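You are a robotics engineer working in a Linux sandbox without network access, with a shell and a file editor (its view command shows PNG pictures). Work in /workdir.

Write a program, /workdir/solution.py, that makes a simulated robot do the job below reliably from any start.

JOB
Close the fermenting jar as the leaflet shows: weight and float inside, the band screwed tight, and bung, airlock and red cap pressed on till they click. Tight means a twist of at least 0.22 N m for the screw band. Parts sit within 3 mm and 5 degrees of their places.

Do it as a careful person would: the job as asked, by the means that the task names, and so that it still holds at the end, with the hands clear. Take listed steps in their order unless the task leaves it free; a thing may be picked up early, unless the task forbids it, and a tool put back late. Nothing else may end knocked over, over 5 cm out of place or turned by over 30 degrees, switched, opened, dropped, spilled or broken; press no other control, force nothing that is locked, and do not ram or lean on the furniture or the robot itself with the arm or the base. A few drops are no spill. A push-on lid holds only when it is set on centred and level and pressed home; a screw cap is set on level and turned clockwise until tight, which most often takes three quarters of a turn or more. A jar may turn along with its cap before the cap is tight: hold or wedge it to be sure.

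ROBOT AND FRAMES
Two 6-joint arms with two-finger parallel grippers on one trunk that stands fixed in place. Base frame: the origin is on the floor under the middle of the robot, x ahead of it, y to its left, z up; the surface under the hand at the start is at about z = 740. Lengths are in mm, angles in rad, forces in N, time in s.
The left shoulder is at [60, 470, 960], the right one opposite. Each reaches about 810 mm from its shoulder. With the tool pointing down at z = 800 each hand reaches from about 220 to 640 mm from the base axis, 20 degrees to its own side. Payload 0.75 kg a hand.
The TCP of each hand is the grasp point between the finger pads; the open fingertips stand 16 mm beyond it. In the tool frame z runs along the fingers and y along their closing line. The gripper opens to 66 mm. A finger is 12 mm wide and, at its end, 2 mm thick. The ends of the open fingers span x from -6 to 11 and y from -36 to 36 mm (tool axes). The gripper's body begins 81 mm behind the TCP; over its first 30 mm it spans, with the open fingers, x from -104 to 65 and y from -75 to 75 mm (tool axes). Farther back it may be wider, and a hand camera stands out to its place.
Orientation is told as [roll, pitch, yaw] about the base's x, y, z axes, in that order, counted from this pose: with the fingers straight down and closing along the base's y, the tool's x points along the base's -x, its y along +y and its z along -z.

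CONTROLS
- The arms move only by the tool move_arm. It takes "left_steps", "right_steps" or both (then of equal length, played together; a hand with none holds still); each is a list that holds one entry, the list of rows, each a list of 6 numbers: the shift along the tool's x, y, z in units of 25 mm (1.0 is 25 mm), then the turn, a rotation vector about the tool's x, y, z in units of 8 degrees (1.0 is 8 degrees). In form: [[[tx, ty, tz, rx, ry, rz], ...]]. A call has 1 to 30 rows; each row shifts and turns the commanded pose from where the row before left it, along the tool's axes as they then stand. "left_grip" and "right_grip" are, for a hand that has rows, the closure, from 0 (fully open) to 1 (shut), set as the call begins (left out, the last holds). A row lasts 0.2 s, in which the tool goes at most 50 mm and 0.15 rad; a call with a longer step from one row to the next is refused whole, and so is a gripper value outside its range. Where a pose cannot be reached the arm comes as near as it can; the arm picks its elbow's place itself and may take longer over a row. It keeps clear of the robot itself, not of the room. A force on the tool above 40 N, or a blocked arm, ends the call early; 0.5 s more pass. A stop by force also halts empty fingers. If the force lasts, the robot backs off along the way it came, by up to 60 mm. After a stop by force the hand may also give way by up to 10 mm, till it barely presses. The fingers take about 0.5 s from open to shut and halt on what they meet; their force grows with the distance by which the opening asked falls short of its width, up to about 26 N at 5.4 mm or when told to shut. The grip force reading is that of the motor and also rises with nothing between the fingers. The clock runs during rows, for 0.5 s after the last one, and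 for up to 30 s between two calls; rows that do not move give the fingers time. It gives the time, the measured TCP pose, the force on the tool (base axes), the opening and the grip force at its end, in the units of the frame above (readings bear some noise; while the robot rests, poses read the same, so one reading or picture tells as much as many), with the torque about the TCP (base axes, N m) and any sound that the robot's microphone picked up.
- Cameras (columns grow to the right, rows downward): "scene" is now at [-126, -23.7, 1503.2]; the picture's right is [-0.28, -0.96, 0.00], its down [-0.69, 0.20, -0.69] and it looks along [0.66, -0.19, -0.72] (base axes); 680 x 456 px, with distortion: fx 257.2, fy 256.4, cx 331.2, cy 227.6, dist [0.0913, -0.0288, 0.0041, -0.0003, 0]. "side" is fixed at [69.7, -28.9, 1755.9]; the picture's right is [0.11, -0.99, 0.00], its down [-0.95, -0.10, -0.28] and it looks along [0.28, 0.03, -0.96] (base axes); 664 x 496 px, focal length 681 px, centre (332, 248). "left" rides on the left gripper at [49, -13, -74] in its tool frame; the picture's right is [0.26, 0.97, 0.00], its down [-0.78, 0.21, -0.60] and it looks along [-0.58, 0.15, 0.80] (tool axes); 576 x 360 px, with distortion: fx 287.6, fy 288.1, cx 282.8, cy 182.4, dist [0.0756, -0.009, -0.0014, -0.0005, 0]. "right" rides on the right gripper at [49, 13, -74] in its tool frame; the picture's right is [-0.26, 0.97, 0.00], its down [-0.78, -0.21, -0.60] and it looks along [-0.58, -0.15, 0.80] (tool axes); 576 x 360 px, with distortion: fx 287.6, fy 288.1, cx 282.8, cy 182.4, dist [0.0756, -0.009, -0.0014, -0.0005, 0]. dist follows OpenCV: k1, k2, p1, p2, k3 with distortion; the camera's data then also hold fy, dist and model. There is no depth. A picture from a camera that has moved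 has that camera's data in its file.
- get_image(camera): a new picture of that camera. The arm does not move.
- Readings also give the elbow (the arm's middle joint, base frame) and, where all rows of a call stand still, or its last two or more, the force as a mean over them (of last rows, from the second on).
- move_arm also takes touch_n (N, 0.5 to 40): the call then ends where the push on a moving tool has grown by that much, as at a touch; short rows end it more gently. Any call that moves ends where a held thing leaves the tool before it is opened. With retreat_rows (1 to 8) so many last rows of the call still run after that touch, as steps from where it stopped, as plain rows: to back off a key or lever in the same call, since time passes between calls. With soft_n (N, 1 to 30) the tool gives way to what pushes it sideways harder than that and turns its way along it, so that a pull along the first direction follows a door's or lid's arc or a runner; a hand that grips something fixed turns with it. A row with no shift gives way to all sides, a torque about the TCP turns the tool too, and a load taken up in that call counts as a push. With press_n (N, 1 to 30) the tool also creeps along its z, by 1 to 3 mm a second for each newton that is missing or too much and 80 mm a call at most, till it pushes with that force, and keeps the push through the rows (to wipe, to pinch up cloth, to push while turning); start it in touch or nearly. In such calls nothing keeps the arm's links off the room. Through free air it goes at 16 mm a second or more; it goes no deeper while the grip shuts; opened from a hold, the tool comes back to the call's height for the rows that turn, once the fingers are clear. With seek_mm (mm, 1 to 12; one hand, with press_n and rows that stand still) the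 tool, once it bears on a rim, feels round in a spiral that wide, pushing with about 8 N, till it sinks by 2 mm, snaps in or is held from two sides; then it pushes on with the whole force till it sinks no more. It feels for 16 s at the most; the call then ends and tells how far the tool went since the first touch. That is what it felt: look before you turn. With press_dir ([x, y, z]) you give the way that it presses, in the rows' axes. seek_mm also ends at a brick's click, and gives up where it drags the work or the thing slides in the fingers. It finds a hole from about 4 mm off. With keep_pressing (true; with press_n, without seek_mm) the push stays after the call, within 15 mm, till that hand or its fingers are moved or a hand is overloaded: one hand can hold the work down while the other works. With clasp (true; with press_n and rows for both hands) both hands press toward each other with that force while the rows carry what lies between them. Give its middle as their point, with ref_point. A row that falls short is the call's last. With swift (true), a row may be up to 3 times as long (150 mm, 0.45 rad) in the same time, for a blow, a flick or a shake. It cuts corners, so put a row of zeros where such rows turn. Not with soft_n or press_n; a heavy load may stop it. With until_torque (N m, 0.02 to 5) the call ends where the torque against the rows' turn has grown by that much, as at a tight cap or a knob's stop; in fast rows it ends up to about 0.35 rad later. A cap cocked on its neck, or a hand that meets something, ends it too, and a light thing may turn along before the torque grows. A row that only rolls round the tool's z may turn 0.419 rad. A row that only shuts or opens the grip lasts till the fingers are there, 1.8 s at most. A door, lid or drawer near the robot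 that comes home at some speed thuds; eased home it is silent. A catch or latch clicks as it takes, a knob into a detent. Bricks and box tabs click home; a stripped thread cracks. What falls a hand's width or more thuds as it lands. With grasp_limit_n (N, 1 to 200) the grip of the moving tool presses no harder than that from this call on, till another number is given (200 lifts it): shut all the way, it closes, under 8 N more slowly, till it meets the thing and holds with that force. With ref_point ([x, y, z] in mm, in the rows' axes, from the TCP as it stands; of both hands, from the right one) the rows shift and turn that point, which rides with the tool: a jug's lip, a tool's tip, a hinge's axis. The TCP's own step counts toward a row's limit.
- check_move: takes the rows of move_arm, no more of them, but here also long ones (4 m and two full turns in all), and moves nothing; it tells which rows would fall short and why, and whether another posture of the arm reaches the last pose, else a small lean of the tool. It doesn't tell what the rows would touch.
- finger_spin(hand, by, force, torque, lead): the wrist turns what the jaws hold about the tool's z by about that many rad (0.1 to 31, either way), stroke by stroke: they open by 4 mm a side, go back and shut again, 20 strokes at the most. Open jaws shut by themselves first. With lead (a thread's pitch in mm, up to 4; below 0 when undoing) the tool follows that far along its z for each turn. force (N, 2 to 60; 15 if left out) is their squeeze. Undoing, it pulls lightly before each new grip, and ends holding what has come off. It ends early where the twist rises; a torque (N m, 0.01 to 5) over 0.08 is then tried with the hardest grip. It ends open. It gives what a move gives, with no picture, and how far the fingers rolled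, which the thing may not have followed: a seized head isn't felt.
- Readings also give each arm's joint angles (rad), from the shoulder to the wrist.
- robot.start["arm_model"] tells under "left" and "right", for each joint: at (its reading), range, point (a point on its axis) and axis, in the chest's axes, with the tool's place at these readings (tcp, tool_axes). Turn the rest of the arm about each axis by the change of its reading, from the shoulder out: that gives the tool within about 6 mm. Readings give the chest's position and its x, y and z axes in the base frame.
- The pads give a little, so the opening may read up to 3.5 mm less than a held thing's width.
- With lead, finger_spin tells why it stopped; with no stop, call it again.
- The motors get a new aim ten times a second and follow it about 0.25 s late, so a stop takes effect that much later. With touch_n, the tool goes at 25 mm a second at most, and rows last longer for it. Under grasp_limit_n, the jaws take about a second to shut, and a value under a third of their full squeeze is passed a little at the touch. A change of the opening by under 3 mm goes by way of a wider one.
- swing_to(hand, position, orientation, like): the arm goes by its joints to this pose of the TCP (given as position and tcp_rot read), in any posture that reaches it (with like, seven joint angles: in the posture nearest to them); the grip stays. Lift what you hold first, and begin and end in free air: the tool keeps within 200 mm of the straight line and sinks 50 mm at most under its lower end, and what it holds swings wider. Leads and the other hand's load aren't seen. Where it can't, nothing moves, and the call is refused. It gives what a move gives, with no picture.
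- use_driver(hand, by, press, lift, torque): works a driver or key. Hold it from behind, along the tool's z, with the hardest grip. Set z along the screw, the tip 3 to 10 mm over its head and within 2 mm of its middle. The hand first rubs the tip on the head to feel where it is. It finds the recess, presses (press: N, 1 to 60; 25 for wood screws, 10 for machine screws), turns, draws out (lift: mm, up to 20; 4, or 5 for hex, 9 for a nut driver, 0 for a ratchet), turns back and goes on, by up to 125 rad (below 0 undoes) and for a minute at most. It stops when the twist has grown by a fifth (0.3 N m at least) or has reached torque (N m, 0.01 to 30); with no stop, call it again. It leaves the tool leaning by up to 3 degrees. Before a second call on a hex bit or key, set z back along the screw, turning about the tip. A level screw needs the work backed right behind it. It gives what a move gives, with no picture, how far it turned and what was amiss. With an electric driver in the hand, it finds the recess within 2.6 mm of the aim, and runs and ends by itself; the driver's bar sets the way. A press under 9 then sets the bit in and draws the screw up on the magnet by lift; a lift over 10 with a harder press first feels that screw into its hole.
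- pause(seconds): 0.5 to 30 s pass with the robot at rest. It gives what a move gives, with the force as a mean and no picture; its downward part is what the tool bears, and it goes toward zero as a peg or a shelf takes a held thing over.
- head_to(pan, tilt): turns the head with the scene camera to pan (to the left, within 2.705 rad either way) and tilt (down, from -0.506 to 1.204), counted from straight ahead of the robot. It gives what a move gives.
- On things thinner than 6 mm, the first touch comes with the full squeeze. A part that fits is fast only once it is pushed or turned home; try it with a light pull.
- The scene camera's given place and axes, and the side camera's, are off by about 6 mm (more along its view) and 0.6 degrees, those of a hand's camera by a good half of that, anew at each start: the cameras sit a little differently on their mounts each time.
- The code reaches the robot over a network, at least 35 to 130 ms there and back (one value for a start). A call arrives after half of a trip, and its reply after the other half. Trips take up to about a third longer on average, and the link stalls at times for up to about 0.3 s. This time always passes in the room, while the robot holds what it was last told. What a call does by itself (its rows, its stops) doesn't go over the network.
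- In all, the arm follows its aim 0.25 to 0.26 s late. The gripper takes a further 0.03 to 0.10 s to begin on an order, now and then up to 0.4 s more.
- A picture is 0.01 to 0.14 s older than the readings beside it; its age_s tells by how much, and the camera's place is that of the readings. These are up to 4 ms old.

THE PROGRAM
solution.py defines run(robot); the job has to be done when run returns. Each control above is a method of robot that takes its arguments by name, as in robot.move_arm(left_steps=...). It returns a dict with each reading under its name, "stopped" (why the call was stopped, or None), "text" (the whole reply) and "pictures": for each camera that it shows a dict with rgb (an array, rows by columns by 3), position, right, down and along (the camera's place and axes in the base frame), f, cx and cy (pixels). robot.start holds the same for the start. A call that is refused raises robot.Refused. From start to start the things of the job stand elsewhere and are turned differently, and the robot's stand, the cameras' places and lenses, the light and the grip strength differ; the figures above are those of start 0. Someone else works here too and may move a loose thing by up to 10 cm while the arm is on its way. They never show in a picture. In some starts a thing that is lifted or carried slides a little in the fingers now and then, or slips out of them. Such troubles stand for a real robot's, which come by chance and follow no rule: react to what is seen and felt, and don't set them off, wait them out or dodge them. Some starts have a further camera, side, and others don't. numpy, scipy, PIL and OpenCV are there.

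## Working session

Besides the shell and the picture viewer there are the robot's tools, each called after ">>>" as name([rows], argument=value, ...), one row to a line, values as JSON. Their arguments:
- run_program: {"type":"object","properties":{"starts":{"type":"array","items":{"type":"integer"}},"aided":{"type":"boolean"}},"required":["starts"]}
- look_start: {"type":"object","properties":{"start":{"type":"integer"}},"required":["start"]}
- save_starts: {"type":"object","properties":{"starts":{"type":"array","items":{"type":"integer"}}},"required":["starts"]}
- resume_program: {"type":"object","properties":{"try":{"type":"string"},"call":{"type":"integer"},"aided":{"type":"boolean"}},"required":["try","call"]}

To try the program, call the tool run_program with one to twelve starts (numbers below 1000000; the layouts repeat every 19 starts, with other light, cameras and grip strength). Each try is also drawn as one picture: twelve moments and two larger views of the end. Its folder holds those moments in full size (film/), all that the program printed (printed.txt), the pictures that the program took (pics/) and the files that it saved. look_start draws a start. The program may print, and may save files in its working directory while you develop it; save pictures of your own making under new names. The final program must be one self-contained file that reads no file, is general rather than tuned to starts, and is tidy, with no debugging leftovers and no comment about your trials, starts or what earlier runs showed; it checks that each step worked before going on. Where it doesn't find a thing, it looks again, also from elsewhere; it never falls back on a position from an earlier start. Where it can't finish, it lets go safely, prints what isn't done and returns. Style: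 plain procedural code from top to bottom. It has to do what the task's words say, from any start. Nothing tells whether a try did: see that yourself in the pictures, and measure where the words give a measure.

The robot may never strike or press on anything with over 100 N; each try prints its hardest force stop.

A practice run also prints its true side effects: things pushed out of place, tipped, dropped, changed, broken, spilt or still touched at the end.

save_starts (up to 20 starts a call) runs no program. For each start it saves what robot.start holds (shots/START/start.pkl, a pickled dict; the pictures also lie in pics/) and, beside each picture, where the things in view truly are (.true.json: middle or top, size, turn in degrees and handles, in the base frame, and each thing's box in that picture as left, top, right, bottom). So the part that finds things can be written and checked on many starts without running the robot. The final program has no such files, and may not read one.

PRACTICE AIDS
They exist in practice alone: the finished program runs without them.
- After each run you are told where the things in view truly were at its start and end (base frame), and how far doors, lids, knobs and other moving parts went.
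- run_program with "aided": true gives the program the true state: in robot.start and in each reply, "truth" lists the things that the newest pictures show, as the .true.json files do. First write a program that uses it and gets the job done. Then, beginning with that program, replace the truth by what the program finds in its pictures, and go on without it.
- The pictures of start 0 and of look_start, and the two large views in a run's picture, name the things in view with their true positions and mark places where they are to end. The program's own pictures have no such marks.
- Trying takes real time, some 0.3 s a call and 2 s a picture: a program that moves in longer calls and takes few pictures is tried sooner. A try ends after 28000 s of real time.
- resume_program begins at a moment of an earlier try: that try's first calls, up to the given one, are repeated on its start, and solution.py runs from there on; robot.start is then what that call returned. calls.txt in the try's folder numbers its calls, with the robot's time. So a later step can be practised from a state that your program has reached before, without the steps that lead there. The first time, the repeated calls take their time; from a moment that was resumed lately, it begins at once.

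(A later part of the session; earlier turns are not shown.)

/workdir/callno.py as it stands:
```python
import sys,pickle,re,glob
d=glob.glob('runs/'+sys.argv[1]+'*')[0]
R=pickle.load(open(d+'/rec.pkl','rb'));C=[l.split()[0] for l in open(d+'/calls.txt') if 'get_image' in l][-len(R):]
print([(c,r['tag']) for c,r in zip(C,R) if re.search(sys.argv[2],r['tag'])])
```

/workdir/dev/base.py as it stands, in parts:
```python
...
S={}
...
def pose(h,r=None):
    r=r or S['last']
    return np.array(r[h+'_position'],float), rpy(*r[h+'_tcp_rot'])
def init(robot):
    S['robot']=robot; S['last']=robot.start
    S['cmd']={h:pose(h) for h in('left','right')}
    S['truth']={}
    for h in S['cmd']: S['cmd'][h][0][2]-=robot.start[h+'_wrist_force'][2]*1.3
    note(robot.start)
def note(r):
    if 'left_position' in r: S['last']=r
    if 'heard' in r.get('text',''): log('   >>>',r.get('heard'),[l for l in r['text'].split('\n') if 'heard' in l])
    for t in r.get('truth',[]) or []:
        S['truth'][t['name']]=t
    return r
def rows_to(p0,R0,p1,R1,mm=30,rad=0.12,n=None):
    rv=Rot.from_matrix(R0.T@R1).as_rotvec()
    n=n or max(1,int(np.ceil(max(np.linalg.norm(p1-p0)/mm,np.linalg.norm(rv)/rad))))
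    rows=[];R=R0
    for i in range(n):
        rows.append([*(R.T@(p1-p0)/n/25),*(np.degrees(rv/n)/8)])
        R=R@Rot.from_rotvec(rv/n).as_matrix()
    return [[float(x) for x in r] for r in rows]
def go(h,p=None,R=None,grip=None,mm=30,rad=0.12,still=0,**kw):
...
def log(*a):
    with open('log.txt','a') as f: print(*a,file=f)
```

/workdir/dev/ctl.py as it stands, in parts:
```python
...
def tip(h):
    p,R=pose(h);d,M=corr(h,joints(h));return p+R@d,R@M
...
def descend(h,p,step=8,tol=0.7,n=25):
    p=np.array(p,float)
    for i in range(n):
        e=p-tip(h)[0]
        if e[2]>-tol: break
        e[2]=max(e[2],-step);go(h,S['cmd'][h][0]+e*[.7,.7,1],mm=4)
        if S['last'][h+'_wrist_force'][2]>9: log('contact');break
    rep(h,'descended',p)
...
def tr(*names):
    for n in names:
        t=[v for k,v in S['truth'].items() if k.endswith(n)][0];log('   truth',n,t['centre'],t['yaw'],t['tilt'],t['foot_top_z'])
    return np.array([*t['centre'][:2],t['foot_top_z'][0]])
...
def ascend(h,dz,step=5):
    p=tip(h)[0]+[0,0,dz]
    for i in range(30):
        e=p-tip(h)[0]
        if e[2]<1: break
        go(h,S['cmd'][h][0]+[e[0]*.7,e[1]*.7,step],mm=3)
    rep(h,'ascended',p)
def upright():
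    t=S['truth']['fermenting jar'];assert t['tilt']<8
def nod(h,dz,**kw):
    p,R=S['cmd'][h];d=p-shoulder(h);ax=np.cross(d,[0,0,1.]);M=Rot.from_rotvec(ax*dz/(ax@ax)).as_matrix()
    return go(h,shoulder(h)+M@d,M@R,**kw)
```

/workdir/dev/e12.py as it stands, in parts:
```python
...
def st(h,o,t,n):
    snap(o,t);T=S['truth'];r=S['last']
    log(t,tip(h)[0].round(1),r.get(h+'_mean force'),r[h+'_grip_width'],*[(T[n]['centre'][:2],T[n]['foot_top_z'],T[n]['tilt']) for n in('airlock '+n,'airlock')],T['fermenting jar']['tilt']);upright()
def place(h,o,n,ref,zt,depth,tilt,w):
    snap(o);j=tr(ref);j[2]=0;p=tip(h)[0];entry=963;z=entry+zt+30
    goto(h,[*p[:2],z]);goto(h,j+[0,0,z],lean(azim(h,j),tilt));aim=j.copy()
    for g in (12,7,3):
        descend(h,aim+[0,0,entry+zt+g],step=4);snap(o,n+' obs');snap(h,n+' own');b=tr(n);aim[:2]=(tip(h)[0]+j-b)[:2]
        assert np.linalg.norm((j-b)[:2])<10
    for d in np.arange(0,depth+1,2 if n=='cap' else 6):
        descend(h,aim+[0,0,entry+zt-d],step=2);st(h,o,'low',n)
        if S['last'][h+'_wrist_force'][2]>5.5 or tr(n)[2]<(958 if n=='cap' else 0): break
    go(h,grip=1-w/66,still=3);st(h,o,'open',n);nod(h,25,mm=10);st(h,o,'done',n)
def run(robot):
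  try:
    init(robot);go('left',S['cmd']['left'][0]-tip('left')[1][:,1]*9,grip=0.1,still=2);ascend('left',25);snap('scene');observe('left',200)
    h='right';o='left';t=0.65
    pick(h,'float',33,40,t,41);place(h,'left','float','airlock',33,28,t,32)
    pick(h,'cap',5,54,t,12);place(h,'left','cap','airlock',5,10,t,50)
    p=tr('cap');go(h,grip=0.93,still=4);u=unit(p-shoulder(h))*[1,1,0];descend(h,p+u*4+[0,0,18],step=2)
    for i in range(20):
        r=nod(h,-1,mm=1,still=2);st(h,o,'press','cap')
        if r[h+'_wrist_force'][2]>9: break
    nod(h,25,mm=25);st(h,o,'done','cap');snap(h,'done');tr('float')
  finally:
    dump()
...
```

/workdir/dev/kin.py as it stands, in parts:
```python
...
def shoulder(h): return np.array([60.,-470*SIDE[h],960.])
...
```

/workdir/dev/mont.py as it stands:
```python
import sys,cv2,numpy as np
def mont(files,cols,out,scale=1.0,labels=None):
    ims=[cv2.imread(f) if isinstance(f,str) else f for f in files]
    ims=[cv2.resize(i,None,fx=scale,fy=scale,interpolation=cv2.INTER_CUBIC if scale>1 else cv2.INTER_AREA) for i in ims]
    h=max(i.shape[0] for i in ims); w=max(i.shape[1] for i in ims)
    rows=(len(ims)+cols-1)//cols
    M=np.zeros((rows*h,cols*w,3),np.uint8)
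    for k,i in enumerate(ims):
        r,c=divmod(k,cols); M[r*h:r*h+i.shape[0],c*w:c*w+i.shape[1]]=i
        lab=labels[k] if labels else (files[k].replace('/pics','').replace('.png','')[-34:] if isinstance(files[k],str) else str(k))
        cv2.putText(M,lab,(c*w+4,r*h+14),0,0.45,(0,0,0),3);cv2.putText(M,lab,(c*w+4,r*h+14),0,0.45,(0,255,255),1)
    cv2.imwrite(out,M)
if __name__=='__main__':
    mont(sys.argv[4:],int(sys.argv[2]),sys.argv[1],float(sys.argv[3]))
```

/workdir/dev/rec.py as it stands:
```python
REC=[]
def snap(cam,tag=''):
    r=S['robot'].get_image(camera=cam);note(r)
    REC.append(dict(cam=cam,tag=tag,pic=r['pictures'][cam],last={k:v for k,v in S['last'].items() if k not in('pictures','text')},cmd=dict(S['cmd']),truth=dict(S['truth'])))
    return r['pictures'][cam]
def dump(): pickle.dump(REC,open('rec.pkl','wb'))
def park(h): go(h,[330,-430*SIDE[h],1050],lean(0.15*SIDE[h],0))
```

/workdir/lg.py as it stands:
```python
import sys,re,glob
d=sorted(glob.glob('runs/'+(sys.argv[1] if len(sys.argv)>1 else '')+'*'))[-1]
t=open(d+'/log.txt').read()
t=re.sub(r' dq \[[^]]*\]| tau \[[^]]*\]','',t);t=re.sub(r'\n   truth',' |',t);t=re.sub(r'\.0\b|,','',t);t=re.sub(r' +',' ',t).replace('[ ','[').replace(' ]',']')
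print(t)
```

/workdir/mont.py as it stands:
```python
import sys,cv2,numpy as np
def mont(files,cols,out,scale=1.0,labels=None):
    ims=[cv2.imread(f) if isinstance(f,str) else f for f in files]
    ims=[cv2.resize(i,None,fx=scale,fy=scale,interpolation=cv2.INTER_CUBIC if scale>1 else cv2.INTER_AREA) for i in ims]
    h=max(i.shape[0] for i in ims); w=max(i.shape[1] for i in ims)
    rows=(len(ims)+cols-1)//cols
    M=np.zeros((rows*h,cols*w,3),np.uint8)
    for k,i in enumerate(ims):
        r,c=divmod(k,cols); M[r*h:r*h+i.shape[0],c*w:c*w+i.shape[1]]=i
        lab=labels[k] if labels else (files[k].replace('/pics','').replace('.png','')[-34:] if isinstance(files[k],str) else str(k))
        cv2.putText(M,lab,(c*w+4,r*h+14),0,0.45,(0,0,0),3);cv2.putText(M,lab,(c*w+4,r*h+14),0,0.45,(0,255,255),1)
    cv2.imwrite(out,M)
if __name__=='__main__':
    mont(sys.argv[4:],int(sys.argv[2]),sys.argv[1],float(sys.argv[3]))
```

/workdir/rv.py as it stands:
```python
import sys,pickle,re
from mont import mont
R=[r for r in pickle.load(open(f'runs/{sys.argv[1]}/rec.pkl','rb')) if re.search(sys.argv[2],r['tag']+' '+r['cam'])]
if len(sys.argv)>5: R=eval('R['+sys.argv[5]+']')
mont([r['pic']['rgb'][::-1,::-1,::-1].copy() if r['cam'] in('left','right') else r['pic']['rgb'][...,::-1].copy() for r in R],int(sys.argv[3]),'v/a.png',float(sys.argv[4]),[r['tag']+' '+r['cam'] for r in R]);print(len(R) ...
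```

```bash
cd /workdir; python3 lg.py 2>&1 | cut -c1-260 | tail -70; python3 callno.py 024 '.' | tail -40
```

```text
ascended tip [-0.2 -0.1 3.] lag [2.3 3.3 -7.6] F [1.2 -1.5 -6.6] w 59.2 0 | jar [324 109 807] 146 0 [740 875] | float [285 -85 779] -90 0 [758 799]
descended tip [-0.7 0.7 -0.5] lag [1. 3.7 6.2] F [-0.3 1.9 5.7] w 39.8 0 | float [285 -85 779] -90 0 [758 799]
descended tip [0.4 -0. 0.4] lag [1.2 4.6 6.1] F [1.5 2.6 4.5] w 39.8 0.1 | float [285 -85 779] -90 0 [758 799]
grip tip [0. 0.2 33.] lag [0.8 4.8 5.7] F [0.2 0.9 5.1] w 23.2 26.4 | float [285 -85 779] -90 0 [758 800] | float [281 -89 812] -90 1 [791 833]
lift tip [282.8 -88.8 824.1] lag [-2.2 -3.5 -6.7] F [0 -1.1 -8.4] w 23.2 26.6 | airlock [324 108 925] -127 0 [887 963]
descended tip [0.5 0. -0.3] lag [-1.6 1.3 -1.9] F [2.6 9.9 2.9] w 23 25.9 | float [324 107 997] -84 1 [976 1017]
descended tip [0.2 -0.3 0.1] lag [-1.3 1.2 1.1] F [2.3 6.9 3.4] w 23 26.1 | float [324 108 992] -84 1 [971 1012]
descended tip [-0.1 -0.5 -2.5] lag [-1.4 0.8 0.] F [3.2 7.4 3.5] w 23 25.7 | float [324 107 985] -84 1 [965 1006]
descended tip [0. -1. 0.5] lag [-1.4 0.8 0.] F [3.2 7.4 3.5] w 23 25.7
low [324.6 108.2 996.5] None 23 ([324 107] [965 1006] 1) ([324 108] [887 963] 0) 0 | float [324 107 985] -84 1 [965 1006]
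descended tip [0.7 -0.7 -0.1] lag [0.6 -0.1 3.4] F [2.3 4.1 3.7] w 23 25.9
low [325.3 108.5 989.9] None 23 ([324 108] [958 999] 1) ([324 108] [887 963] 0) 0 | float [324 108 978] -84 1 [958 999]
descended tip [-0.2 -0.1 -0.1] lag [0.2 -0.1 5.] F [1.1 2.9 4.3] w 23 26.3
low [324.4 109.1 983.9] None 23 ([324 108] [952 993] 0) ([324 108] [887 963] 0) 0 | float [324 108 973] -84 0 [952 993]
descended tip [-0. 0.4 -0.2] lag [-0.1 0.9 4.9] F [1.2 3.1 4.5] w 23 25.6
low [324.6 109.6 977.8] None 23 ([324 109] [946 987] 0) ([324 108] [887 963] 0) 0 | float [324 109 967] -84 0 [946 987]
descended tip [-0.3 0.1 0.1] lag [-1. 1.1 6.2] F [0.7 2.4 3.8] w 23 26.2
low [324.3 109.3 972.1] None 23 ([324 108] [940 982] 0) ([324 108] [887 963] 0) 0 | float [324 108 961] -84 0 [940 982]
open [324.8 108.7 971.9] [-1.81 -5.03 -1.77] 32 ([323 108] [916 957] 0) ([324 108] [887 963] 0) 0
done [323.7 109. 976.5] None 32 ([323 108] [916 957] 0) ([324 108] [887 963] 0) 0 | cap [290 -198 764] -90 0 [758 770]
descended tip [-0.2 -0.5 -0.7] lag [1.7 3.7 5.1] F [0.6 1 5.3] w 54 0 | cap [290 -198 764] -90 0 [758 770]
descended tip [-0.8 -2.2 -0.2] lag [-0.7 -0.8 2.5] F [-2.1 -4.4 6.1] w 54 0 | cap [290 -198 764] -90 0 [758 770]
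grip tip [-0.2 -1.7 5.] lag [-0.2 -0.3 2.6] F [-1.4 -4.1 5.4] w 36.4 26.2 | cap [291 -198 765] -90 0 [759 771] | cap [290 -197 802] -89 0 [796 808]
lift tip [288.2 -198.6 800.2] lag [-1.9 -0.5 -2.8] F [-0.1 1.6 -7.9] w 36.4 26 | airlock [324 108 925] -127 0 [887 963]
descended tip [-0.6 -0.4 -2.2] lag [-0.3 0.6 1.1] F [3 5.7 3.9] w 36.2 25.6 | cap [324 109 981] -73 2 [975 988]
descended tip [-0.3 0.1 -1.9] lag [-0.4 1.3 0.] F [3.6 7.4 4.1] w 36.2 25.6 | cap [323 108 977] -73 2 [970 983]
descended tip [-0.3 0.1 0.5] lag [-1.7 1.8 2.5] F [2 4.6 3.9] w 36.2 26 | cap [324 108 975] -73 2 [968 982]
descended tip [0.3 -0.6 -1.1] lag [-1.2 1.1 1.9] F [2.4 4.6 3.8] w 36.2 25.9
low [324.2 106.2 966.9] None 36.2 ([324 107] [964 977] 2) ([324 108] [887 963] 0) 0 | cap [324 107 971] -73 2 [964 977]
descended tip [0.6 0.2 0.5] lag [0.3 0.5 5.9] F [0.6 -0.7 3.5] w 36.2 25.3
low [324.5 107. 966.5] None 36.2 ([325 108] [963 977] 2) ([324 108] [887 963] 0) 0 | cap [325 108 970] -73 2 [963 977]
descended tip [0.3 0.3 0.5] lag [0.4 0.7 5.9] F [2.3 3.2 4.7] w 36.2 26.1
low [324.2 107.1 964.5] None 36.2 ([324 108] [962 975] 2) ([324 108] [887 963] 0) 0 | cap [324 108 968] -73 2 [962 975]
descended tip [0.1 -0. 0.3] lag [0.4 0.7 5.7] F [0.8 2.4 3.7] w 36.2 26.1
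low [324. 106.8 962.3] None 36.2 ([324 108] [959 972] 2) ([324 108] [887 963] 0) 0 | cap [324 108 966] -74 2 [959 972]
descended tip [-0.2 -0.1 -0.3] lag [0.1 0.5 5.8] F [0.8 3.8 4] w 36.2 26.4
low [323.7 106.7 959.7] None 36.2 ([324 108] [957 970] 2) ([324 108] [887 963] 0) 0 | cap [324 108 963] -74 2 [957 970]
open [323.3 106.8 959.4] [-1.42 -2.53 -1.32] 50.2 ([324 109] [956 968] 0) ([324 108] [887 963] 0) 0
done [322.8 106.8 966.4] None 50.2 ([324 109] [956 968] 0) ([324 108] [887 963] 0) 0 | cap [324 109 962] -74 0 [956 968]
 >>> pop ['heard: pop']
descended tip [-2.6 -5.8 -4.7] lag [-0.3 1.3 -9.7] F [6.6 14.6 0.8] w 5.6 0.1 heard: pop
press [322.9 107.1 969.6] [3.39 8.74 -0.07] 5.6 ([330 123] [952 974] 11) ([327 116] [886 969] 11) 0
press [322.8 107.1 969.8] [2.55 6.13 -0.66] 5.6 ([330 123] [952 974] 11) ([327 116] [886 969] 11) 0
press [323. 106.9 969.8] [3.27 8.32 0.8] 5.6 ([330 122] [953 974] 11) ([327 116] [886 968] 11) 0
press [323. 107.2 970.] [4.1 10.26 2.12] 5.6 ([330 122] [953 974] 11) ([327 116] [886 968] 11) 0
press [323.5 106.5 969.8] [0.08 -0.62 -1.53] 5.6 ([330 122] [953 973] 10) ([327 116] [886 968] 10) 0
press [323.1 106.4 969.8] [0.21 0.3 -0.78] 5.6 ([330 122] [953 973] 10) ([327 115] [886 968] 10) 0
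press [323.2 106.4 969.8] [-1.53 -3.07 -1.81] 5.6 ([330 122] [953 973] 10) ([327 115] [886 968] 10) 0
press [323.2 106.4 969.9] [-0.84 -1.35 -0.2] 5.6 ([330 122] [953 973] 10) ([327 115] [886 968] 10) 0
press [323.3 106.6 969.6] [3.08 7.16 3.05] 5.6 ([330 122] [954 973] 8) ([327 116] [886 968] 11) 0
press [322.7 105.8 969.] [-2.44 -4.72 -1.3] 5.6 ([330 122] [956 972] 6) ([327 116] [886 968] 11) 0
press [322.6 105.9 968.9] [-2.12 -3.63 1.03] 5.6 ([330 122] [956 972] 6) ([327 116] [886 968] 11) 0
press [322.7 105.9 968.9] [-2.14 -3.45 0.86] 5.6 ([330 122] [956 972] 5) ([327 116] [886 968] 11) 0
press [322.8 106. 968.8] [-1.17 -1.52 2.71] 5.6 ([331 122] [956 972] 5) ([327 116] [886 968] 11) 0
press [323. 106.5 968.2] [1.44 4.01 3.78] 5.6 ([331 124] [956 972] 6) ([328 117] [886 969] 12) 0
press [322.4 105.4 966.5] [-5.32 -11.47 -0.98] 5.6 ([331 124] [955 972] 7) ([328 117] [886 969] 12) 0
press [322.4 105.4 964.6] [-5.85 -13.44 -1.98] 5.6 ([331 125] [952 974] 12) ([328 117] [886 969] 12) 0
press [322.5 105.6 964.3] [-4.65 -10.35 -0.91] 5.6 ([331 125] [951 974] 12) ([328 117] [886 969] 12) 0
press [322.5 105.5 964.] [-4.03 -7.62 0.94] 5.6 ([331 125] [953 973] 10) ([328 118] [885 969] 13) 0
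 >>> thud thud thud ['heard: thud thud thud']
press [322.9 106.1 963.5] [-2.45 -4.86 2.11] 5.6 ([376 332] [743 761] 173) ([295 254] [734 816] 54) 0
press [322.2 105.5 959.2] [-3.1 -7.45 0.19] 5.6 ([377 336] [740 752] 180) ([272 282] [732 782] 82) 0
done [322.9 105.6 966.2] None 5.6 ([377 336] [740 752] 180) ([272 282] [732 782] 82) 0 | float [526 81 752] 178 90 [737 767]

[('555', 'float pre'), ('560', 'float at'), ('562', 'float grip'), ('564', 'float lift'), ('572', 'float obs'), ('573', 'float own'), ('576', 'float obs'), ('577', 'float own'), ('580', 'float obs'), ('581', 'float own'), ('582', 'low'), ('588', 'low'), ('593', 'low'), ('597', 'low'), ('602', 'low'), ('604', 'open'), ('606', 'done'), ('613', 'cap pre'), ('618', 'cap at'), ('620', 'cap grip'), ('622', 'cap lift'), ('632', 'cap obs'), ('633', 'cap own'), ('636', 'cap obs'), ('637', 'cap own'), ('641', 'cap obs'), ('642', 'cap own'), ('645', 'low'), ('651', 'low'), ('653', 'low'), ('655', 'low'), ('658', 'low'), ('660', 'open'), ('662', 'done'), ('665', 'press'), ('667', 'press'), ('669', 'press'), ('671', 'press'), ('673', 'press'), ('675', 'press'), ('677', 'press'), ('679', 'press'), ('681', 'press'), ('683', 'press'), ('685', 'press'), ('687', 'press'), ('689', 'press'), ('691', 'press'), ('693', 'press'), ('695', 'press'), ('697', 'press'), ('699', 'press'), ('701', 'press'), ('703', 'press'), ('705', 'done'), ('706', 'done')]
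```

View /workdir/start0/pics/000_scene.png

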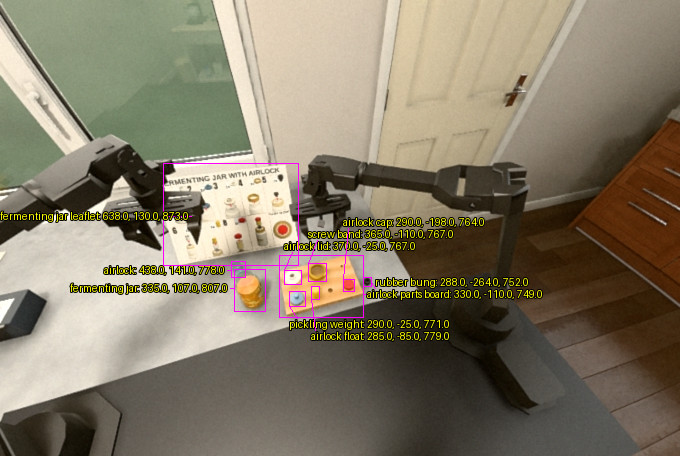

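```bash
cd /workdir; cat > dev/e13.py <<'E'
def st(h,o,t,n):
    snap(o,t);T=S['truth'];r=S['last']
    log(t,tip(h)[0].round(1),r.get(h+'_mean force'),r[h+'_grip_width'],*[(T[n]['centre'][:2],T[n]['foot_top_z'],T[n]['tilt']) for n in('airlock '+n,'airlock','rubber bung')],T['fermenting jar']['tilt']);upright()
def unit(v): return v/np.linalg.norm(v)
def run(robot):
  try:
    init(robot);h='right';o='left';S['cmd'][h]=pose(h)
    ascend(h,25,4);st(h,o,'up','cap')
    p=tr('cap');go(h,grip=0.93,still=4);u=unit(p-shoulder(h))*[1,1,0];descend(h,p+u*4+[0,0,20],step=2);st(h,o,'above','cap')
    for i in range(20):
        r=nod(h,-1,mm=1,still=2);st(h,o,'press','cap')
        if r[h+'_wrist_force'][2]>9 or 'heard' in r: break
    nod(h,35,mm=25);st(h,o,'done','cap');snap(h,'done');tr('float')
  finally:
    dump()
E
cat dev/base.py dev/kin.py dev/rec.py dev/ctl.py dev/e13.py > solution.py
```

```text
(no output)
```

>>> resume_program(try="024_start0", call=660, aided=true)

```text
start 0: the program ran to its end; ended at 644 s after 61 calls; force stops 0; side effects: none; picture: runs/025_start0/film.png
truly, at the start (base frame, mm): fermenting jar middle [335.0, 107.0, 807.0], turned -3.0 degrees; pickling weight middle [290.0, -25.0, 771.0], turned -90.0 degrees; airlock lid middle [370.0, -25.0, 767.0], turned -90.0 degrees; airlock float middle [285.0, -85.0, 779.0], turned -90.0 degrees; screw band middle [365.0, -110.0, 767.0], turned -90.0 degrees; rubber bung middle [288.0, -264.0, 752.0], turned 42.0 degrees; airlock middle [438.0, 141.0, 778.0], turned -114.0 degrees; airlock cap middle [290.0, -198.0, 764.0], turned -90.0 degrees; airlock parts board middle [330.0, -110.0, 749.0], turned -90.0 degrees; fermenting jar leaflet middle [638.0, 130.0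, 873.0], turned -93.0 degrees
truly, at the end (base frame, mm): fermenting jar middle [324.0, 109.0, 807.0], turned 146.0 degrees; pickling weight middle [320.0, 105.0, 852.0], turned 60.0 degrees; airlock lid middle [324.0, 109.0, 878.0], turned 54.0 degrees; airlock float middle [322.0, 107.0, 937.0], turned -78.0 degrees; screw band middle [324.0, 109.0, 871.0], turned -25.0 degrees; rubber bung middle [323.0, 109.0, 887.0], turned 68.0 degrees; airlock middle [323.0, 109.0, 925.0], turned -124.0 degrees; airlock cap middle [323.0, 109.0, 962.0], turned -72.0 degrees; airlock parts board middle [330.0, -110.0, 749.0], turned -90.0 degrees; fermenting jar leaflet middle [638.0, 130.0, 873.0], turned -93.0 degrees
```

```bash
cd /workdir; python3 lg.py | cut -c1-220
```

```text
ascended tip [-0.4 0.5 4.4] lag [-1.3 -2.6 -18.4] F [-2.9 -8.3 -5.2] w 50 0.1
up [323. 110.2 993.7] None 50 ([326 112] [950 980] 22) ([324 109] [887 963] 0) ([324 109] [875 899] 0) 0 | cap [326 112 965] -70 22 [950 980]
descended tip [-0.1 -0.1 0.5] lag [1.2 -3. -4.2] F [-0.1 -3.1 3.2] w 4.4 0
above [327.6 115.5 970.5] None 4.4 ([323 109] [957 969] 0) ([323 109] [888 964] 0) ([324 109] [876 900] 0) 0
press [327.7 116.1 970.3] [2.24 3.98 5.77] 4.4 ([323 110] [956 969] 0) ([323 109] [888 964] 0) ([323 109] [876 900] 0) 0
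press [327.7 116. 970.1] [0.05 -0.78 4.42] 4.4 ([323 110] [956 969] 1) ([323 109] [888 964] 0) ([323 109] [876 900] 0) 0
press [327.9 116.7 970.3] [1.07 1.32 5.81] 4.4 ([323 110] [956 969] 1) ([324 109] [888 965] 1) ([323 109] [876 900] 1) 0
press [327.4 116.1 969.] [-1.9 -4.37 4.09] 4.4 ([323 109] [955 967] 0) ([323 109] [887 963] 0) ([323 109] [875 899] 0) 0
press [327.5 116. 969.] [-3.55 -8.89 2.53] 4.4 ([323 109] [955 968] 0) ([323 109] [887 963] 0) ([323 109] [875 899] 0) 0
press [327.6 116.1 969.] [-2.49 -6.23 4.22] 4.4 ([323 109] [955 968] 0) ([323 109] [887 963] 0) ([323 109] [875 899] 0) 0
press [327.6 116.2 969.] [-1.98 -4.07 5.82] 4.4 ([323 109] [955 968] 0) ([323 109] [887 963] 0) ([323 109] [875 899] 0) 0
press [327.7 116.7 969.] [1.11 2.22 7.71] 4.4 ([324 110] [955 968] 1) ([324 109] [887 963] 1) ([323 109] [875 899] 1) 0
press [327.9 117. 969.] [1.51 1.45 8.11] 4.4 ([324 110] [955 968] 1) ([324 109] [887 963] 1) ([323 109] [875 899] 1) 0
press [327.8 116.5 968.9] [-3.02 -8.33 5.34] 4.4 ([324 110] [955 968] 1) ([324 109] [887 963] 0) ([323 109] [875 899] 0) 0
press [327.8 116.6 968.9] [-0.85 -2.8 8.19] 4.4 ([324 110] [955 968] 1) ([324 109] [887 963] 0) ([323 109] [875 899] 0) 0
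press [328.1 117.1 968.9] [-0.12 -0.94 8.95] 4.4 ([324 110] [955 968] 1) ([324 109] [887 963] 1) ([323 109] [875 899] 1) 0
 >>> snap ['heard: snap']
done [327.1 116.2 972.9] None 4.4 ([323 109] [956 968] 0) ([323 109] [887 963] 0) ([323 109] [875 899] 0) 0 | float [322 107 937] -78 0 [916 957]
```

```bash
cd /workdir; python3 rv.py 025_start0 '.' 3 0.9 '[0,1,2,5,-3,-2]'.__class__ 2>/dev/null; python3 - <<'E'
import pickle
from mont import mont
R=pickle.load(open('runs/025_start0/rec.pkl','rb'));Q=pickle.load(open('runs/024_start0/rec.pkl','rb'))
i=[k for k,r in enumerate(Q) if r['tag']=='open'][-1]
L=[Q[i-1],Q[i],R[0],R[1],R[-3],R[-1]]
mont([r['pic']['rgb'][::-1,::-1,::-1].copy() for r in L],3,'v/a.png',1.0,[r['tag'] for r in L])
E
```

```text
(no output)
```

View /workdir/v/a.png

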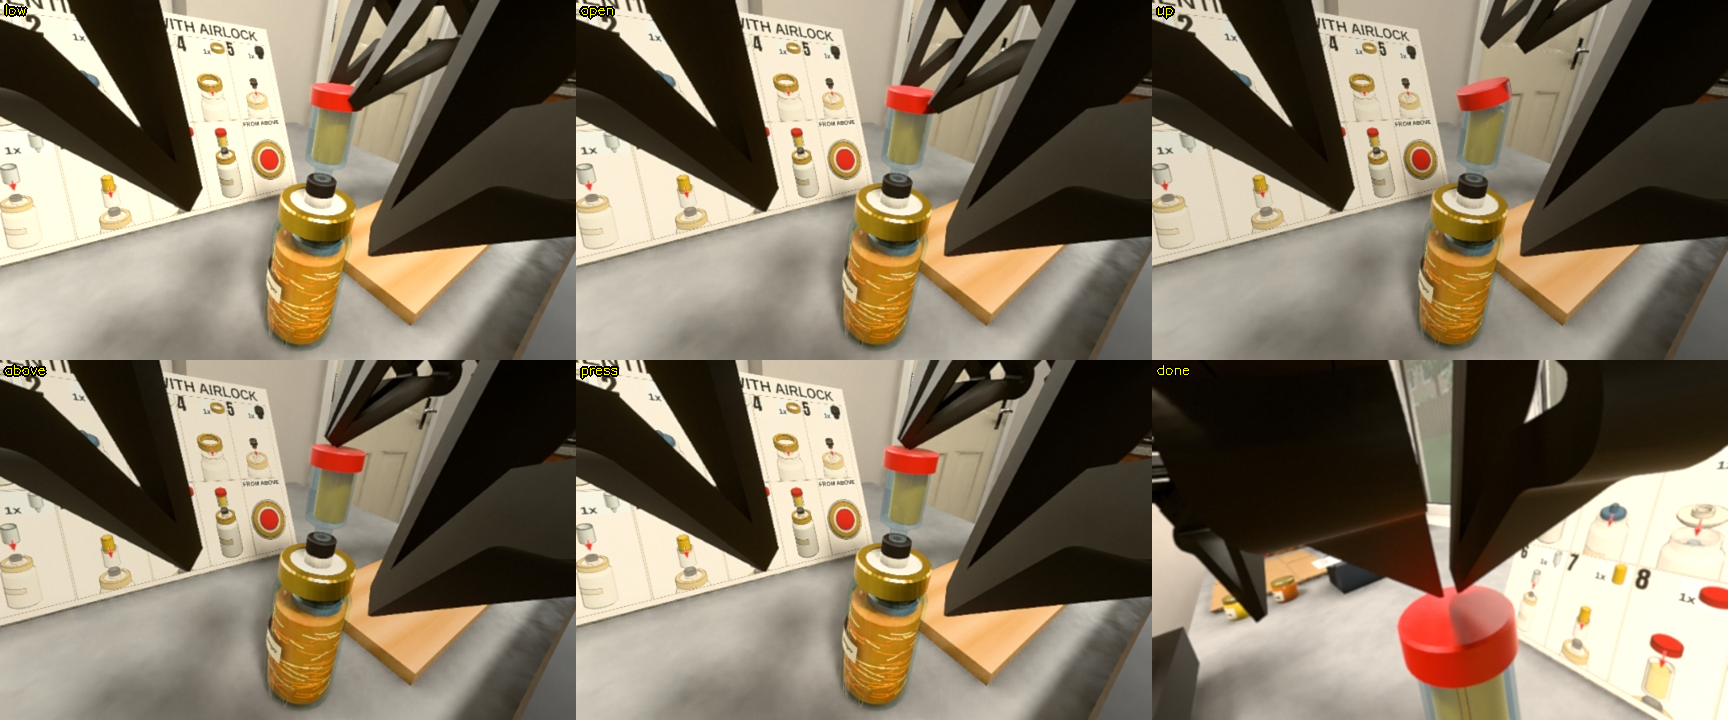

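```bash
cd /workdir; cat > dev/e13.py <<'E'
def st(h,o,t,n):
    snap(o,t);T=S['truth'];r=S['last']
    log(t,tip(h)[0].round(1),r.get(h+'_mean force'),r[h+'_grip_width'],*[(T[n]['centre'][:2],T[n]['foot_top_z'],T[n]['tilt']) for n in('airlock '+n,'airlock','rubber bung')],T['fermenting jar']['tilt']);upright()
def unit(v): return v/np.linalg.norm(v)
def run(robot):
  try:
    init(robot);h='right';o='left';S['cmd'][h]=pose(h);st(h,o,'start','cap');snap(h,'start')
    for i in range(3): note(robot.pause(seconds=2));st(h,o,'wait','cap')
    for i in range(8): nod(h,5);st(h,o,'up','cap')
    p=tr('cap');go(h,grip=0.93,still=4);u=unit(p-shoulder(h))*[1,1,0];descend(h,p+u*3+[0,0,20],step=2);st(h,o,'above','cap')
    for i in range(25):
        r=nod(h,-1,mm=1,still=2);st(h,o,'press','cap')
        if r[h+'_wrist_force'][2]>14 or 'heard' in r: break
    nod(h,35,mm=25);st(h,o,'done','cap');snap(h,'done');tr('float')
  finally:
    dump()
E
cat dev/base.py dev/kin.py dev/rec.py dev/ctl.py dev/e13.py > solution.py
```

```text
(no output)
```

>>> resume_program(try="024_start0", call=660, aided=true)

```text
start 0: the program ran to its end; ended at 654 s after 82 calls; force stops 0; side effects: none; picture: runs/026_start0/film.png
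truly, at the start (base frame, mm): fermenting jar middle [335.0, 107.0, 807.0], turned -3.0 degrees; pickling weight middle [290.0, -25.0, 771.0], turned -90.0 degrees; airlock lid middle [370.0, -25.0, 767.0], turned -90.0 degrees; airlock float middle [285.0, -85.0, 779.0], turned -90.0 degrees; screw band middle [365.0, -110.0, 767.0], turned -90.0 degrees; rubber bung middle [288.0, -264.0, 752.0], turned 42.0 degrees; airlock middle [438.0, 141.0, 778.0], turned -114.0 degrees; airlock cap middle [290.0, -198.0, 764.0], turned -90.0 degrees; airlock parts board middle [330.0, -110.0, 749.0], turned -90.0 degrees; fermenting jar leaflet middle [638.0, 130.0, 873.0], turned -93.0 degrees
truly, at the end (base frame, mm): fermenting jar middle [324.0, 109.0, 807.0], turned 146.0 degrees; pickling weight middle [320.0, 105.0, 852.0], turned 60.0 degrees; airlock lid middle [324.0, 108.0, 878.0], turned 54.0 degrees; airlock float middle [267.0, 119.0, 752.0], turned -18.0 degrees; screw band middle [324.0, 109.0, 871.0], turned -25.0 degrees; airlock middle [209.0, 57.0, 757.0], turned -56.0 degrees; airlock cap middle [194.0, 23.0, 758.0], turned 22.0 degrees; airlock parts board middle [330.0, -110.0, 749.0], turned -90.0 degrees; fermenting jar leaflet middle [638.0, 130.0, 873.0], turned -93.0 degrees
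```

```bash
cd /workdir; python3 lg.py | cut -c1-220
```

```text
start [323.3 109.7 964.1] None 50 ([326 112] [950 980] 22) ([324 109] [887 963] 0) ([324 109] [875 899] 0) 0
wait [323.3 109.8 964.2] [-1.76 -3.36 -1.25] 50 ([326 112] [950 980] 22) ([324 109] [887 963] 0) ([324 109] [875 899] 0) 0
wait [323.3 109.9 964.4] [-1.44 -2.71 -1.25] 50 ([326 112] [950 980] 22) ([324 109] [887 963] 0) ([324 109] [875 899] 0) 0
wait [323.3 109.9 964.4] [-1.27 -2.43 -1.05] 50 ([326 112] [950 980] 22) ([324 109] [887 963] 0) ([324 109] [875 899] 0) 0
up [323.9 107.7 961.3] None 50 ([326 112] [950 980] 22) ([324 109] [887 963] 0) ([324 109] [875 899] 0) 0
up [323.3 107. 959.6] None 50 ([326 112] [950 980] 22) ([324 109] [887 963] 0) ([324 109] [875 899] 0) 0
up [323.4 106.1 959.] None 50 ([326 112] [950 980] 22) ([324 109] [887 963] 0) ([324 109] [875 899] 0) 0
up [322.8 106.2 959.2] None 50 ([326 112] [950 980] 22) ([324 109] [887 963] 0) ([324 109] [875 899] 0) 0
up [323. 105.7 963.] None 50 ([326 112] [950 980] 22) ([324 109] [887 963] 0) ([324 109] [875 899] 0) 0
up [323.6 105.8 968.8] None 50 ([326 112] [950 980] 22) ([324 109] [887 963] 0) ([324 109] [875 899] 0) 0
up [321.8 106.3 972.8] None 50 ([326 112] [950 980] 22) ([324 109] [887 963] 0) ([324 109] [875 899] 0) 0
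up [321.7 107. 980.9] None 50 ([326 112] [950 980] 22) ([324 109] [887 963] 0) ([324 109] [875 899] 0) 0 | cap [326 112 965] -70 22 [950 980]
descended tip [1. 0.4 0.5] lag [3.4 -1.9 -1.] F [3.6 4.9 6.3] w 4.4 0
above [328.2 115.2 970.5] None 4.4 ([311 100] [955 978] 13) ([316 103] [885 968] 12) ([323 108] [874 904] 12) 0
press [326.9 113.3 965.6] [1.72 2.6 4.63] 4.4 ([308 98] [949 986] 34) ([311 100] [884 969] 20) ([322 107] [873 907] 19) 0
press [326.8 113. 963.7] [1.96 3.51 4.38] 4.4 ([307 98] [948 985] 36) ([310 100] [883 969] 21) ([322 107] [873 907] 21) 0
press [326.6 113. 963.1] [0.48 -1.2 3.24] 4.4 ([307 97] [948 985] 36) ([310 100] [883 969] 22) ([322 107] [873 908] 22) 0
press [325.6 112. 959.9] [-3.68 -10.62 -0.46] 4.4 ([304 95] [947 983] 35) ([308 98] [883 968] 25) ([322 107] [873 908] 25) 0
press [325.6 112.2 959.3] [-3.27 -8.28 0.28] 4.4 ([304 94] [947 983] 35) ([308 98] [883 968] 25) ([322 107] [873 909] 25) 0
press [325.6 112.3 958.9] [-2.48 -6.63 0.94] 4.4 ([304 94] [947 982] 35) ([308 98] [883 968] 26) ([322 107] [873 909] 25) 0
press [325.6 112.5 958.3] [-1.12 -3.42 2.45] 4.4 ([304 95] [946 982] 35) ([307 98] [883 968] 26) ([322 107] [873 909] 26) 0
press [325.6 112.8 957.4] [-1.52 -4.2 2.18] 4.4 ([304 95] [945 981] 35) ([307 98] [883 968] 26) ([321 107] [873 909] 26) 0
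press [326.2 113.5 956.3] [-0.47 -2.84 2.66] 4.4 ([305 95] [944 980] 35) ([307 98] [883 968] 27) ([321 107] [873 909] 27) 0
press [325.5 112.2 952.8] [-4.03 -10.64 -0.56] 4.4 ([302 94] [942 977] 35) ([305 96] [882 967] 30) ([321 106] [873 910] 30) 0
press [325.5 112.2 952.5] [-4.85 -11.4 -1.27] 4.4 ([302 94] [941 977] 37) ([304 96] [882 967] 31) ([321 106] [873 910] 31) 0
press [325.5 112.3 952.3] [-1.76 -5.61 1.68] 4.4 ([302 93] [941 977] 38) ([304 96] [882 967] 31) ([321 106] [873 910] 31) 0
press [325.5 112.4 951.8] [-2.32 -5.46 1.97] 4.4 ([302 93] [941 977] 38) ([304 96] [882 967] 31) ([321 106] [873 910] 31) 0
press [325.8 112.9 951.4] [-1.01 -2.73 2.55] 4.4 ([301 93] [941 977] 38) ([304 96] [882 966] 31) ([321 106] [873 910] 31) 0
press [325.7 112.9 949.9] [-2.28 -5.45 1.99] 4.4 ([300 92] [941 976] 37) ([303 96] [882 966] 32) ([321 106] [873 910] 32) 0
press [325.9 113.4 949.7] [-0.62 -2.31 3.08] 4.4 ([300 92] [941 976] 37) ([303 96] [882 966] 33) ([321 106] [873 910] 32) 0
press [325.9 114.1 947.9] [-0.51 -2.6 2.93] 4.4 ([299 92] [941 975] 36) ([303 95] [882 966] 33) ([321 106] [873 911] 33) 0
 >>> thud thud ['heard: thud thud']
press [325.1 112.4 943.8] [-5.82 -13.41 -1.34] 4.4 ([194 22] [738 779] 133) ([209 57] [733 782] 82) ([178 35] [738 766] 82) 0
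done [326. 112.6 960.5] None 4.4 ([194 23] [737 778] 132) ([209 57] [732 782] 82) ([178 35] [738 766] 82) 0 | float [267 119 752] -18 89 [735 769]
```

```bash
cd /workdir; python3 - <<'E'
s=open('dev/e12.py').read()
s=s.replace("st(h,o,'open',n);nod(h,25,mm=10);st(h,o,'done',n)","st(h,o,'open',n);ascend(h,20);st(h,o,'done',n)")
s=s.replace("descend(h,p+u*4+[0,0,18],step=2)","descend(h,p+u*3+[0,0,20],step=2)")
s=s.replace("if r[h+'_wrist_force'][2]>9: break\n    nod(h,25","if r[h+'_wrist_force'][2]>14 or 'heard' in r: break\n    nod(h,35")
s=s.replace("for n in('airlock '+n,'airlock')]","for n in('airlock '+n,'airlock','rubber bung')]")
open('dev/e14.py','w').write(s)
E
cat dev/base.py dev/kin.py dev/rec.py dev/ctl.py dev/e14.py > solution.py
```

```text
(no output)
```

>>> resume_program(try="023_start0", call=537, aided=true)

```text
start 0: the program ran to its end; ended at 632 s after 167 calls; force stops 0; side effects: none; picture: runs/027_start0/film.png
truly, at the start (base frame, mm): fermenting jar middle [335.0, 107.0, 807.0], turned -3.0 degrees; pickling weight middle [290.0, -25.0, 771.0], turned -90.0 degrees; airlock lid middle [370.0, -25.0, 767.0], turned -90.0 degrees; airlock float middle [285.0, -85.0, 779.0], turned -90.0 degrees; screw band middle [365.0, -110.0, 767.0], turned -90.0 degrees; rubber bung middle [288.0, -264.0, 752.0], turned 42.0 degrees; airlock middle [438.0, 141.0, 778.0], turned -114.0 degrees; airlock cap middle [290.0, -198.0, 764.0], turned -90.0 degrees; airlock parts board middle [330.0, -110.0, 749.0], turned -90.0 degrees; fermenting jar leaflet middle [638.0, 130.0, 873.0], turned -93.0 degrees
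truly, at the end (base frame, mm): fermenting jar middle [324.0, 109.0, 807.0], turned 146.0 degrees; pickling weight middle [320.0, 105.0, 852.0], turned 60.0 degrees; airlock lid middle [324.0, 108.0, 878.0], turned 54.0 degrees; airlock float middle [324.0, 108.0, 937.0], turned -84.0 degrees; screw band middle [324.0, 109.0, 871.0], turned -25.0 degrees; rubber bung middle [324.0, 108.0, 887.0], turned 65.0 degrees; airlock middle [324.0, 108.0, 925.0], turned -127.0 degrees; airlock cap middle [324.0, 109.0, 962.0], turned -75.0 degrees; airlock parts board middle [330.0, -110.0, 749.0], turned -90.0 degrees; fermenting jar leaflet middle [638.0, 130.0, 873.0], turned -93.0 degrees
```

```bash
cd /workdir; python3 lg.py | cut -c1-220 | grep -v ^desc | tail -36
```

```text
grip tip [0.1 -0.3 32.8] lag [0.9 4.1 6.6] F [-0.2 1.9 5.1] w 23.2 26.2 | float [285 -85 779] -90 0 [758 800] | float [282 -88 813] -90 1 [792 834]
lift tip [283.1 -87.9 824.9] lag [-1.9 -2.6 -5.9] F [0.3 -0.1 -7.7] w 23 26.2 | airlock [324 108 925] -127 0 [887 963]
low [325. 108.3 995.5] None 23 ([325 108] [964 1005] 1) ([324 108] [887 963] 0) ([324 108] [875 899] 0) 0 | float [325 108 985] -84 1 [964 1005]
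low [325. 107.7 988.8] None 23 ([324 107] [957 999] 1) ([324 108] [887 963] 0) ([324 108] [875 899] 0) 0 | float [324 107 978] -84 1 [957 999]
low [324.9 108.5 984.4] None 23 ([324 108] [953 994] 0) ([324 108] [887 963] 0) ([324 108] [875 899] 0) 0 | float [324 108 974] -84 0 [953 994]
low [324.4 109.2 978.2] None 23 ([324 109] [947 988] 0) ([324 108] [887 963] 0) ([324 108] [875 899] 0) 0 | float [324 109 968] -84 0 [947 988]
low [324.5 108.5 972.4] None 23 ([324 108] [941 982] 0) ([324 108] [887 963] 0) ([324 108] [875 899] 0) 0 | float [324 108 962] -84 0 [941 982]
open [325. 107.9 972.2] [-1.94 -5.29 -2.07] 32 ([323 108] [916 957] 0) ([324 108] [887 963] 0) ([324 108] [875 899] 0) 0
ascended tip [0.1 0.1 -0.9] lag [-1.6 -1. -3.9] F [-4.7 -10.3 -4.2] w 32 0
done [325.2 108. 991.3] None 32 ([323 108] [916 957] 0) ([324 108] [887 963] 0) ([324 108] [875 899] 0) 0 | cap [290 -198 764] -90 0 [758 770]
grip tip [-1.1 -0.8 4.] lag [0.1 1.4 4.7] F [-4.1 -3.1 2.4] w 36.2 25.9 | cap [291 -197 765] -90 0 [758 771] | cap [289 -198 803] -90 1 [797 810]
lift tip [287.5 -199.8 800.9] lag [-2.5 -1.7 -2.1] F [2 0.2 -6] w 36.2 25.6 | airlock [324 108 925] -127 0 [887 963]
low [323.4 106.8 968.5] None 36.2 ([324 108] [966 979] 1) ([324 108] [887 963] 0) ([324 108] [875 899] 0) 0 | cap [324 108 973] -74 1 [966 979]
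low [323.4 106.7 966.2] None 36.2 ([324 108] [964 977] 0) ([324 108] [887 963] 0) ([324 108] [875 899] 0) 0 | cap [324 108 970] -74 0 [964 977]
low [323.1 106. 962.1] None 36.2 ([324 108] [960 973] 1) ([324 108] [887 963] 0) ([324 108] [875 899] 0) 0 | cap [324 108 966] -75 1 [960 973]
low [323.1 106. 962.1] None 36.2 ([324 108] [960 973] 1) ([324 108] [887 963] 0) ([324 108] [875 899] 0) 0 | cap [324 108 966] -75 1 [960 973]
low [323.2 106.5 958.6] None 36.2 ([324 108] [957 969] 0) ([324 108] [887 963] 0) ([324 108] [875 899] 0) 0 | cap [324 108 963] -75 0 [957 969]
open [322.6 106.7 958.6] [-1.44 -3 -1.41] 50.2 ([323 108] [956 968] 0) ([324 108] [887 963] 0) ([324 108] [875 899] 0) 0
ascended tip [-0.4 0.5 -0.9] lag [0.4 -1.4 -5.9] F [-3.6 -8.4 -5.2] w 50.2 0.2
done [322.3 107.2 977.7] None 50.2 ([323 108] [956 968] 0) ([324 108] [887 963] 0) ([324 108] [875 899] 0) 0 | cap [323 108 962] -75 0 [956 968]
press [324.5 110.8 971.7] [2.53 5.94 3.13] 5 ([323 108] [956 968] 0) ([324 108] [887 963] 0) ([324 108] [875 899] 0) 0
press [324. 109.9 971.5] [-4.49 -9.16 -1.22] 5 ([323 108] [956 968] 0) ([324 108] [887 963] 0) ([324 108] [875 899] 0) 0
press [324.4 109.8 971.4] [-2.03 -3.2 0.71] 5 ([323 108] [956 968] 0) ([324 108] [887 963] 0) ([324 108] [875 899] 0) 0
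press [324.2 110.3 971.5] [-0.14 0.25 2.26] 5 ([323 108] [956 968] 0) ([324 108] [887 963] 0) ([324 108] [875 899] 0) 0
press [324.3 110.6 971.5] [-0.96 -1.29 2.67] 5 ([323 108] [956 968] 0) ([324 108] [887 963] 0) ([324 108] [875 899] 0) 0
press [324.4 110.8 971.4] [-0.85 -1.5 2.76] 5 ([323 108] [956 968] 0) ([324 108] [887 963] 0) ([324 108] [875 899] 0) 0
press [324.6 110.6 969.4] [-6.06 -13.52 -2.21] 5 ([323 108] [956 968] 0) ([324 108] [887 963] 0) ([324 108] [875 899] 0) 0
press [324.7 110.7 969.4] [-4 -8.79 0.96] 5 ([323 108] [956 968] 0) ([324 108] [887 963] 0) ([324 108] [875 899] 0) 0
press [325. 111.1 969.4] [-2.02 -3.8 3.25] 5 ([324 109] [956 968] 0) ([324 109] [887 963] 0) ([324 108] [875 899] 0) 0
press [325.1 111.5 969.4] [0.7 2.26 5.03] 5 ([324 109] [956 968] 0) ([324 109] [887 963] 0) ([324 109] [875 899] 0) 0
press [325.2 111.6 969.2] [0.23 1.96 6.17] 5 ([324 109] [956 968] 0) ([324 109] [887 963] 0) ([324 109] [875 899] 0) 0
 >>> pop ['heard: pop']
press [325. 111.1 969.] [-4.34 -9.6 1.93] 5 ([324 109] [955 968] 0) ([324 108] [887 963] 0) ([324 108] [875 899] 0) 0
 >>> snap ['heard: snap']
done [325. 110.7 982.1] None 5 ([324 109] [956 968] 0) ([324 108] [887 963] 0) ([324 108] [875 899] 0) 0 | float [324 108 937] -84 0 [916 957]
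```

```bash
cd /workdir
cat > cmdat.py <<'E'
import sys,pickle,glob,numpy as np
d=glob.glob('runs/'+sys.argv[1]+'*')[0]
R=pickle.load(open(d+'/rec.pkl','rb'));C=[l.split()[0] for l in open(d+'/calls.txt') if 'get_image' in l][-len(R):]
r=R[C.index(sys.argv[2])]
print('CMD={'+','.join(f"'{h}':(np.array({p.tolist()}),np.array({M.tolist()}))" for h,(p,M) in r['cmd'].items())+'}')
E
python3 callno.py 027 'done|open|low'
cat > dev/e15.py <<'E'
def st(h,o,t,n):
    snap(o,t);T=S['truth'];r=S['last']
    log(t,tip(h)[0].round(1),r.get(h+'_mean force'),r[h+'_grip_width'],*[(T[n]['centre'][:2],T[n]['foot_top_z'],T[n]['tilt']) for n in('airlock '+n,'airlock','rubber bung')],T['fermenting jar']['tilt']);upright()
def unit(v): return v/np.linalg.norm(v)
def nods(h,L,**kw):
    rows=[];p,R=S['cmd'][h]
    for dz in L:
        d=p-shoulder(h);ax=np.cross(d,[0,0,1.]);M=Rot.from_rotvec(ax*dz/(ax@ax)).as_matrix();p1,R1=shoulder(h)+M@d,M@R
        rows+=rows_to(p,R,p1,R1,n=1);p,R=p1,R1
    S['cmd'][h]=p,R
    return note(S['robot'].move_arm(**{h+'_steps':[rows]},**kw))
def pulltest(h,o):
    go(h,grip=1-54/66,still=3);p=tr('cap');descend(h,p+[0,0,6],step=3);go(h,grip=1.,still=6,grasp_limit_n=9);st(h,o,'grip','cap')
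    for i in range(8): nod(h,5);st(h,o,'pull','cap')
def run(robot):
  try:
    init(robot);h='right';o='left';S['cmd']=CMD;st(h,o,'start','cap')
    p=tr('cap');go(h,grip=0.93,still=4);u=unit(p-shoulder(h))*[1,1,0];descend(h,p+u*3+[0,0,20],step=2);st(h,o,'above','cap')
    for D in (8,12,16,20,24,28):
        r=nods(h,[-D/2,-D/2,0,0,D+20,0,0,-10,-10,0,0]);st(h,o,f'tap {D}','cap')
        if 'snap' in r.get('heard',''): break
    pulltest(h,o)
  finally:
    dump()
E
```

```text
[('585', 'low'), ('589', 'low'), ('594', 'low'), ('599', 'low'), ('604', 'low'), ('606', 'open'), ('613', 'done'), ('648', 'low'), ('651', 'low'), ('654', 'low'), ('655', 'low'), ('661', 'low'), ('663', 'open'), ('670', 'done'), ('703', 'done'), ('704', 'done')]
```

```bash
cd /workdir; (cat dev/base.py dev/kin.py dev/rec.py dev/ctl.py dev/e15.py; python3 cmdat.py 027 670) > solution.py
```

```text
(no output)
```

>>> resume_program(try="027_start0", call=670, aided=true)

```text
start 0: the program ran to its end; ended at 631 s after 33 calls; force stops 0; side effects: fj cap is still touched; picture: runs/028_start0/film.png
truly, at the start (base frame, mm): fermenting jar middle [335.0, 107.0, 807.0], turned -3.0 degrees; pickling weight middle [290.0, -25.0, 771.0], turned -90.0 degrees; airlock lid middle [370.0, -25.0, 767.0], turned -90.0 degrees; airlock float middle [285.0, -85.0, 779.0], turned -90.0 degrees; screw band middle [365.0, -110.0, 767.0], turned -90.0 degrees; rubber bung middle [288.0, -264.0, 752.0], turned 42.0 degrees; airlock middle [438.0, 141.0, 778.0], turned -114.0 degrees; airlock cap middle [290.0, -198.0, 764.0], turned -90.0 degrees; airlock parts board middle [330.0, -110.0, 749.0], turned -90.0 degrees; fermenting jar leaflet middle [638.0, 130.0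, 873.0], turned -93.0 degrees
truly, at the end (base frame, mm): fermenting jar middle [323.0, 109.0, 807.0], turned 146.0 degrees; pickling weight middle [321.0, 105.0, 852.0], turned 60.0 degrees; airlock lid middle [324.0, 108.0, 878.0], turned 54.0 degrees; airlock float middle [324.0, 109.0, 937.0], turned -83.0 degrees; screw band middle [323.0, 109.0, 871.0], turned -25.0 degrees; rubber bung middle [324.0, 108.0, 887.0], turned 65.0 degrees; airlock middle [324.0, 108.0, 925.0], turned -127.0 degrees; airlock cap middle [323.0, 106.0, 989.0], turned -75.0 degrees; airlock parts board middle [330.0, -110.0, 749.0], turned -90.0 degrees; fermenting jar leaflet middle [638.0, 130.0, 873.0], turned -93.0 degrees
```

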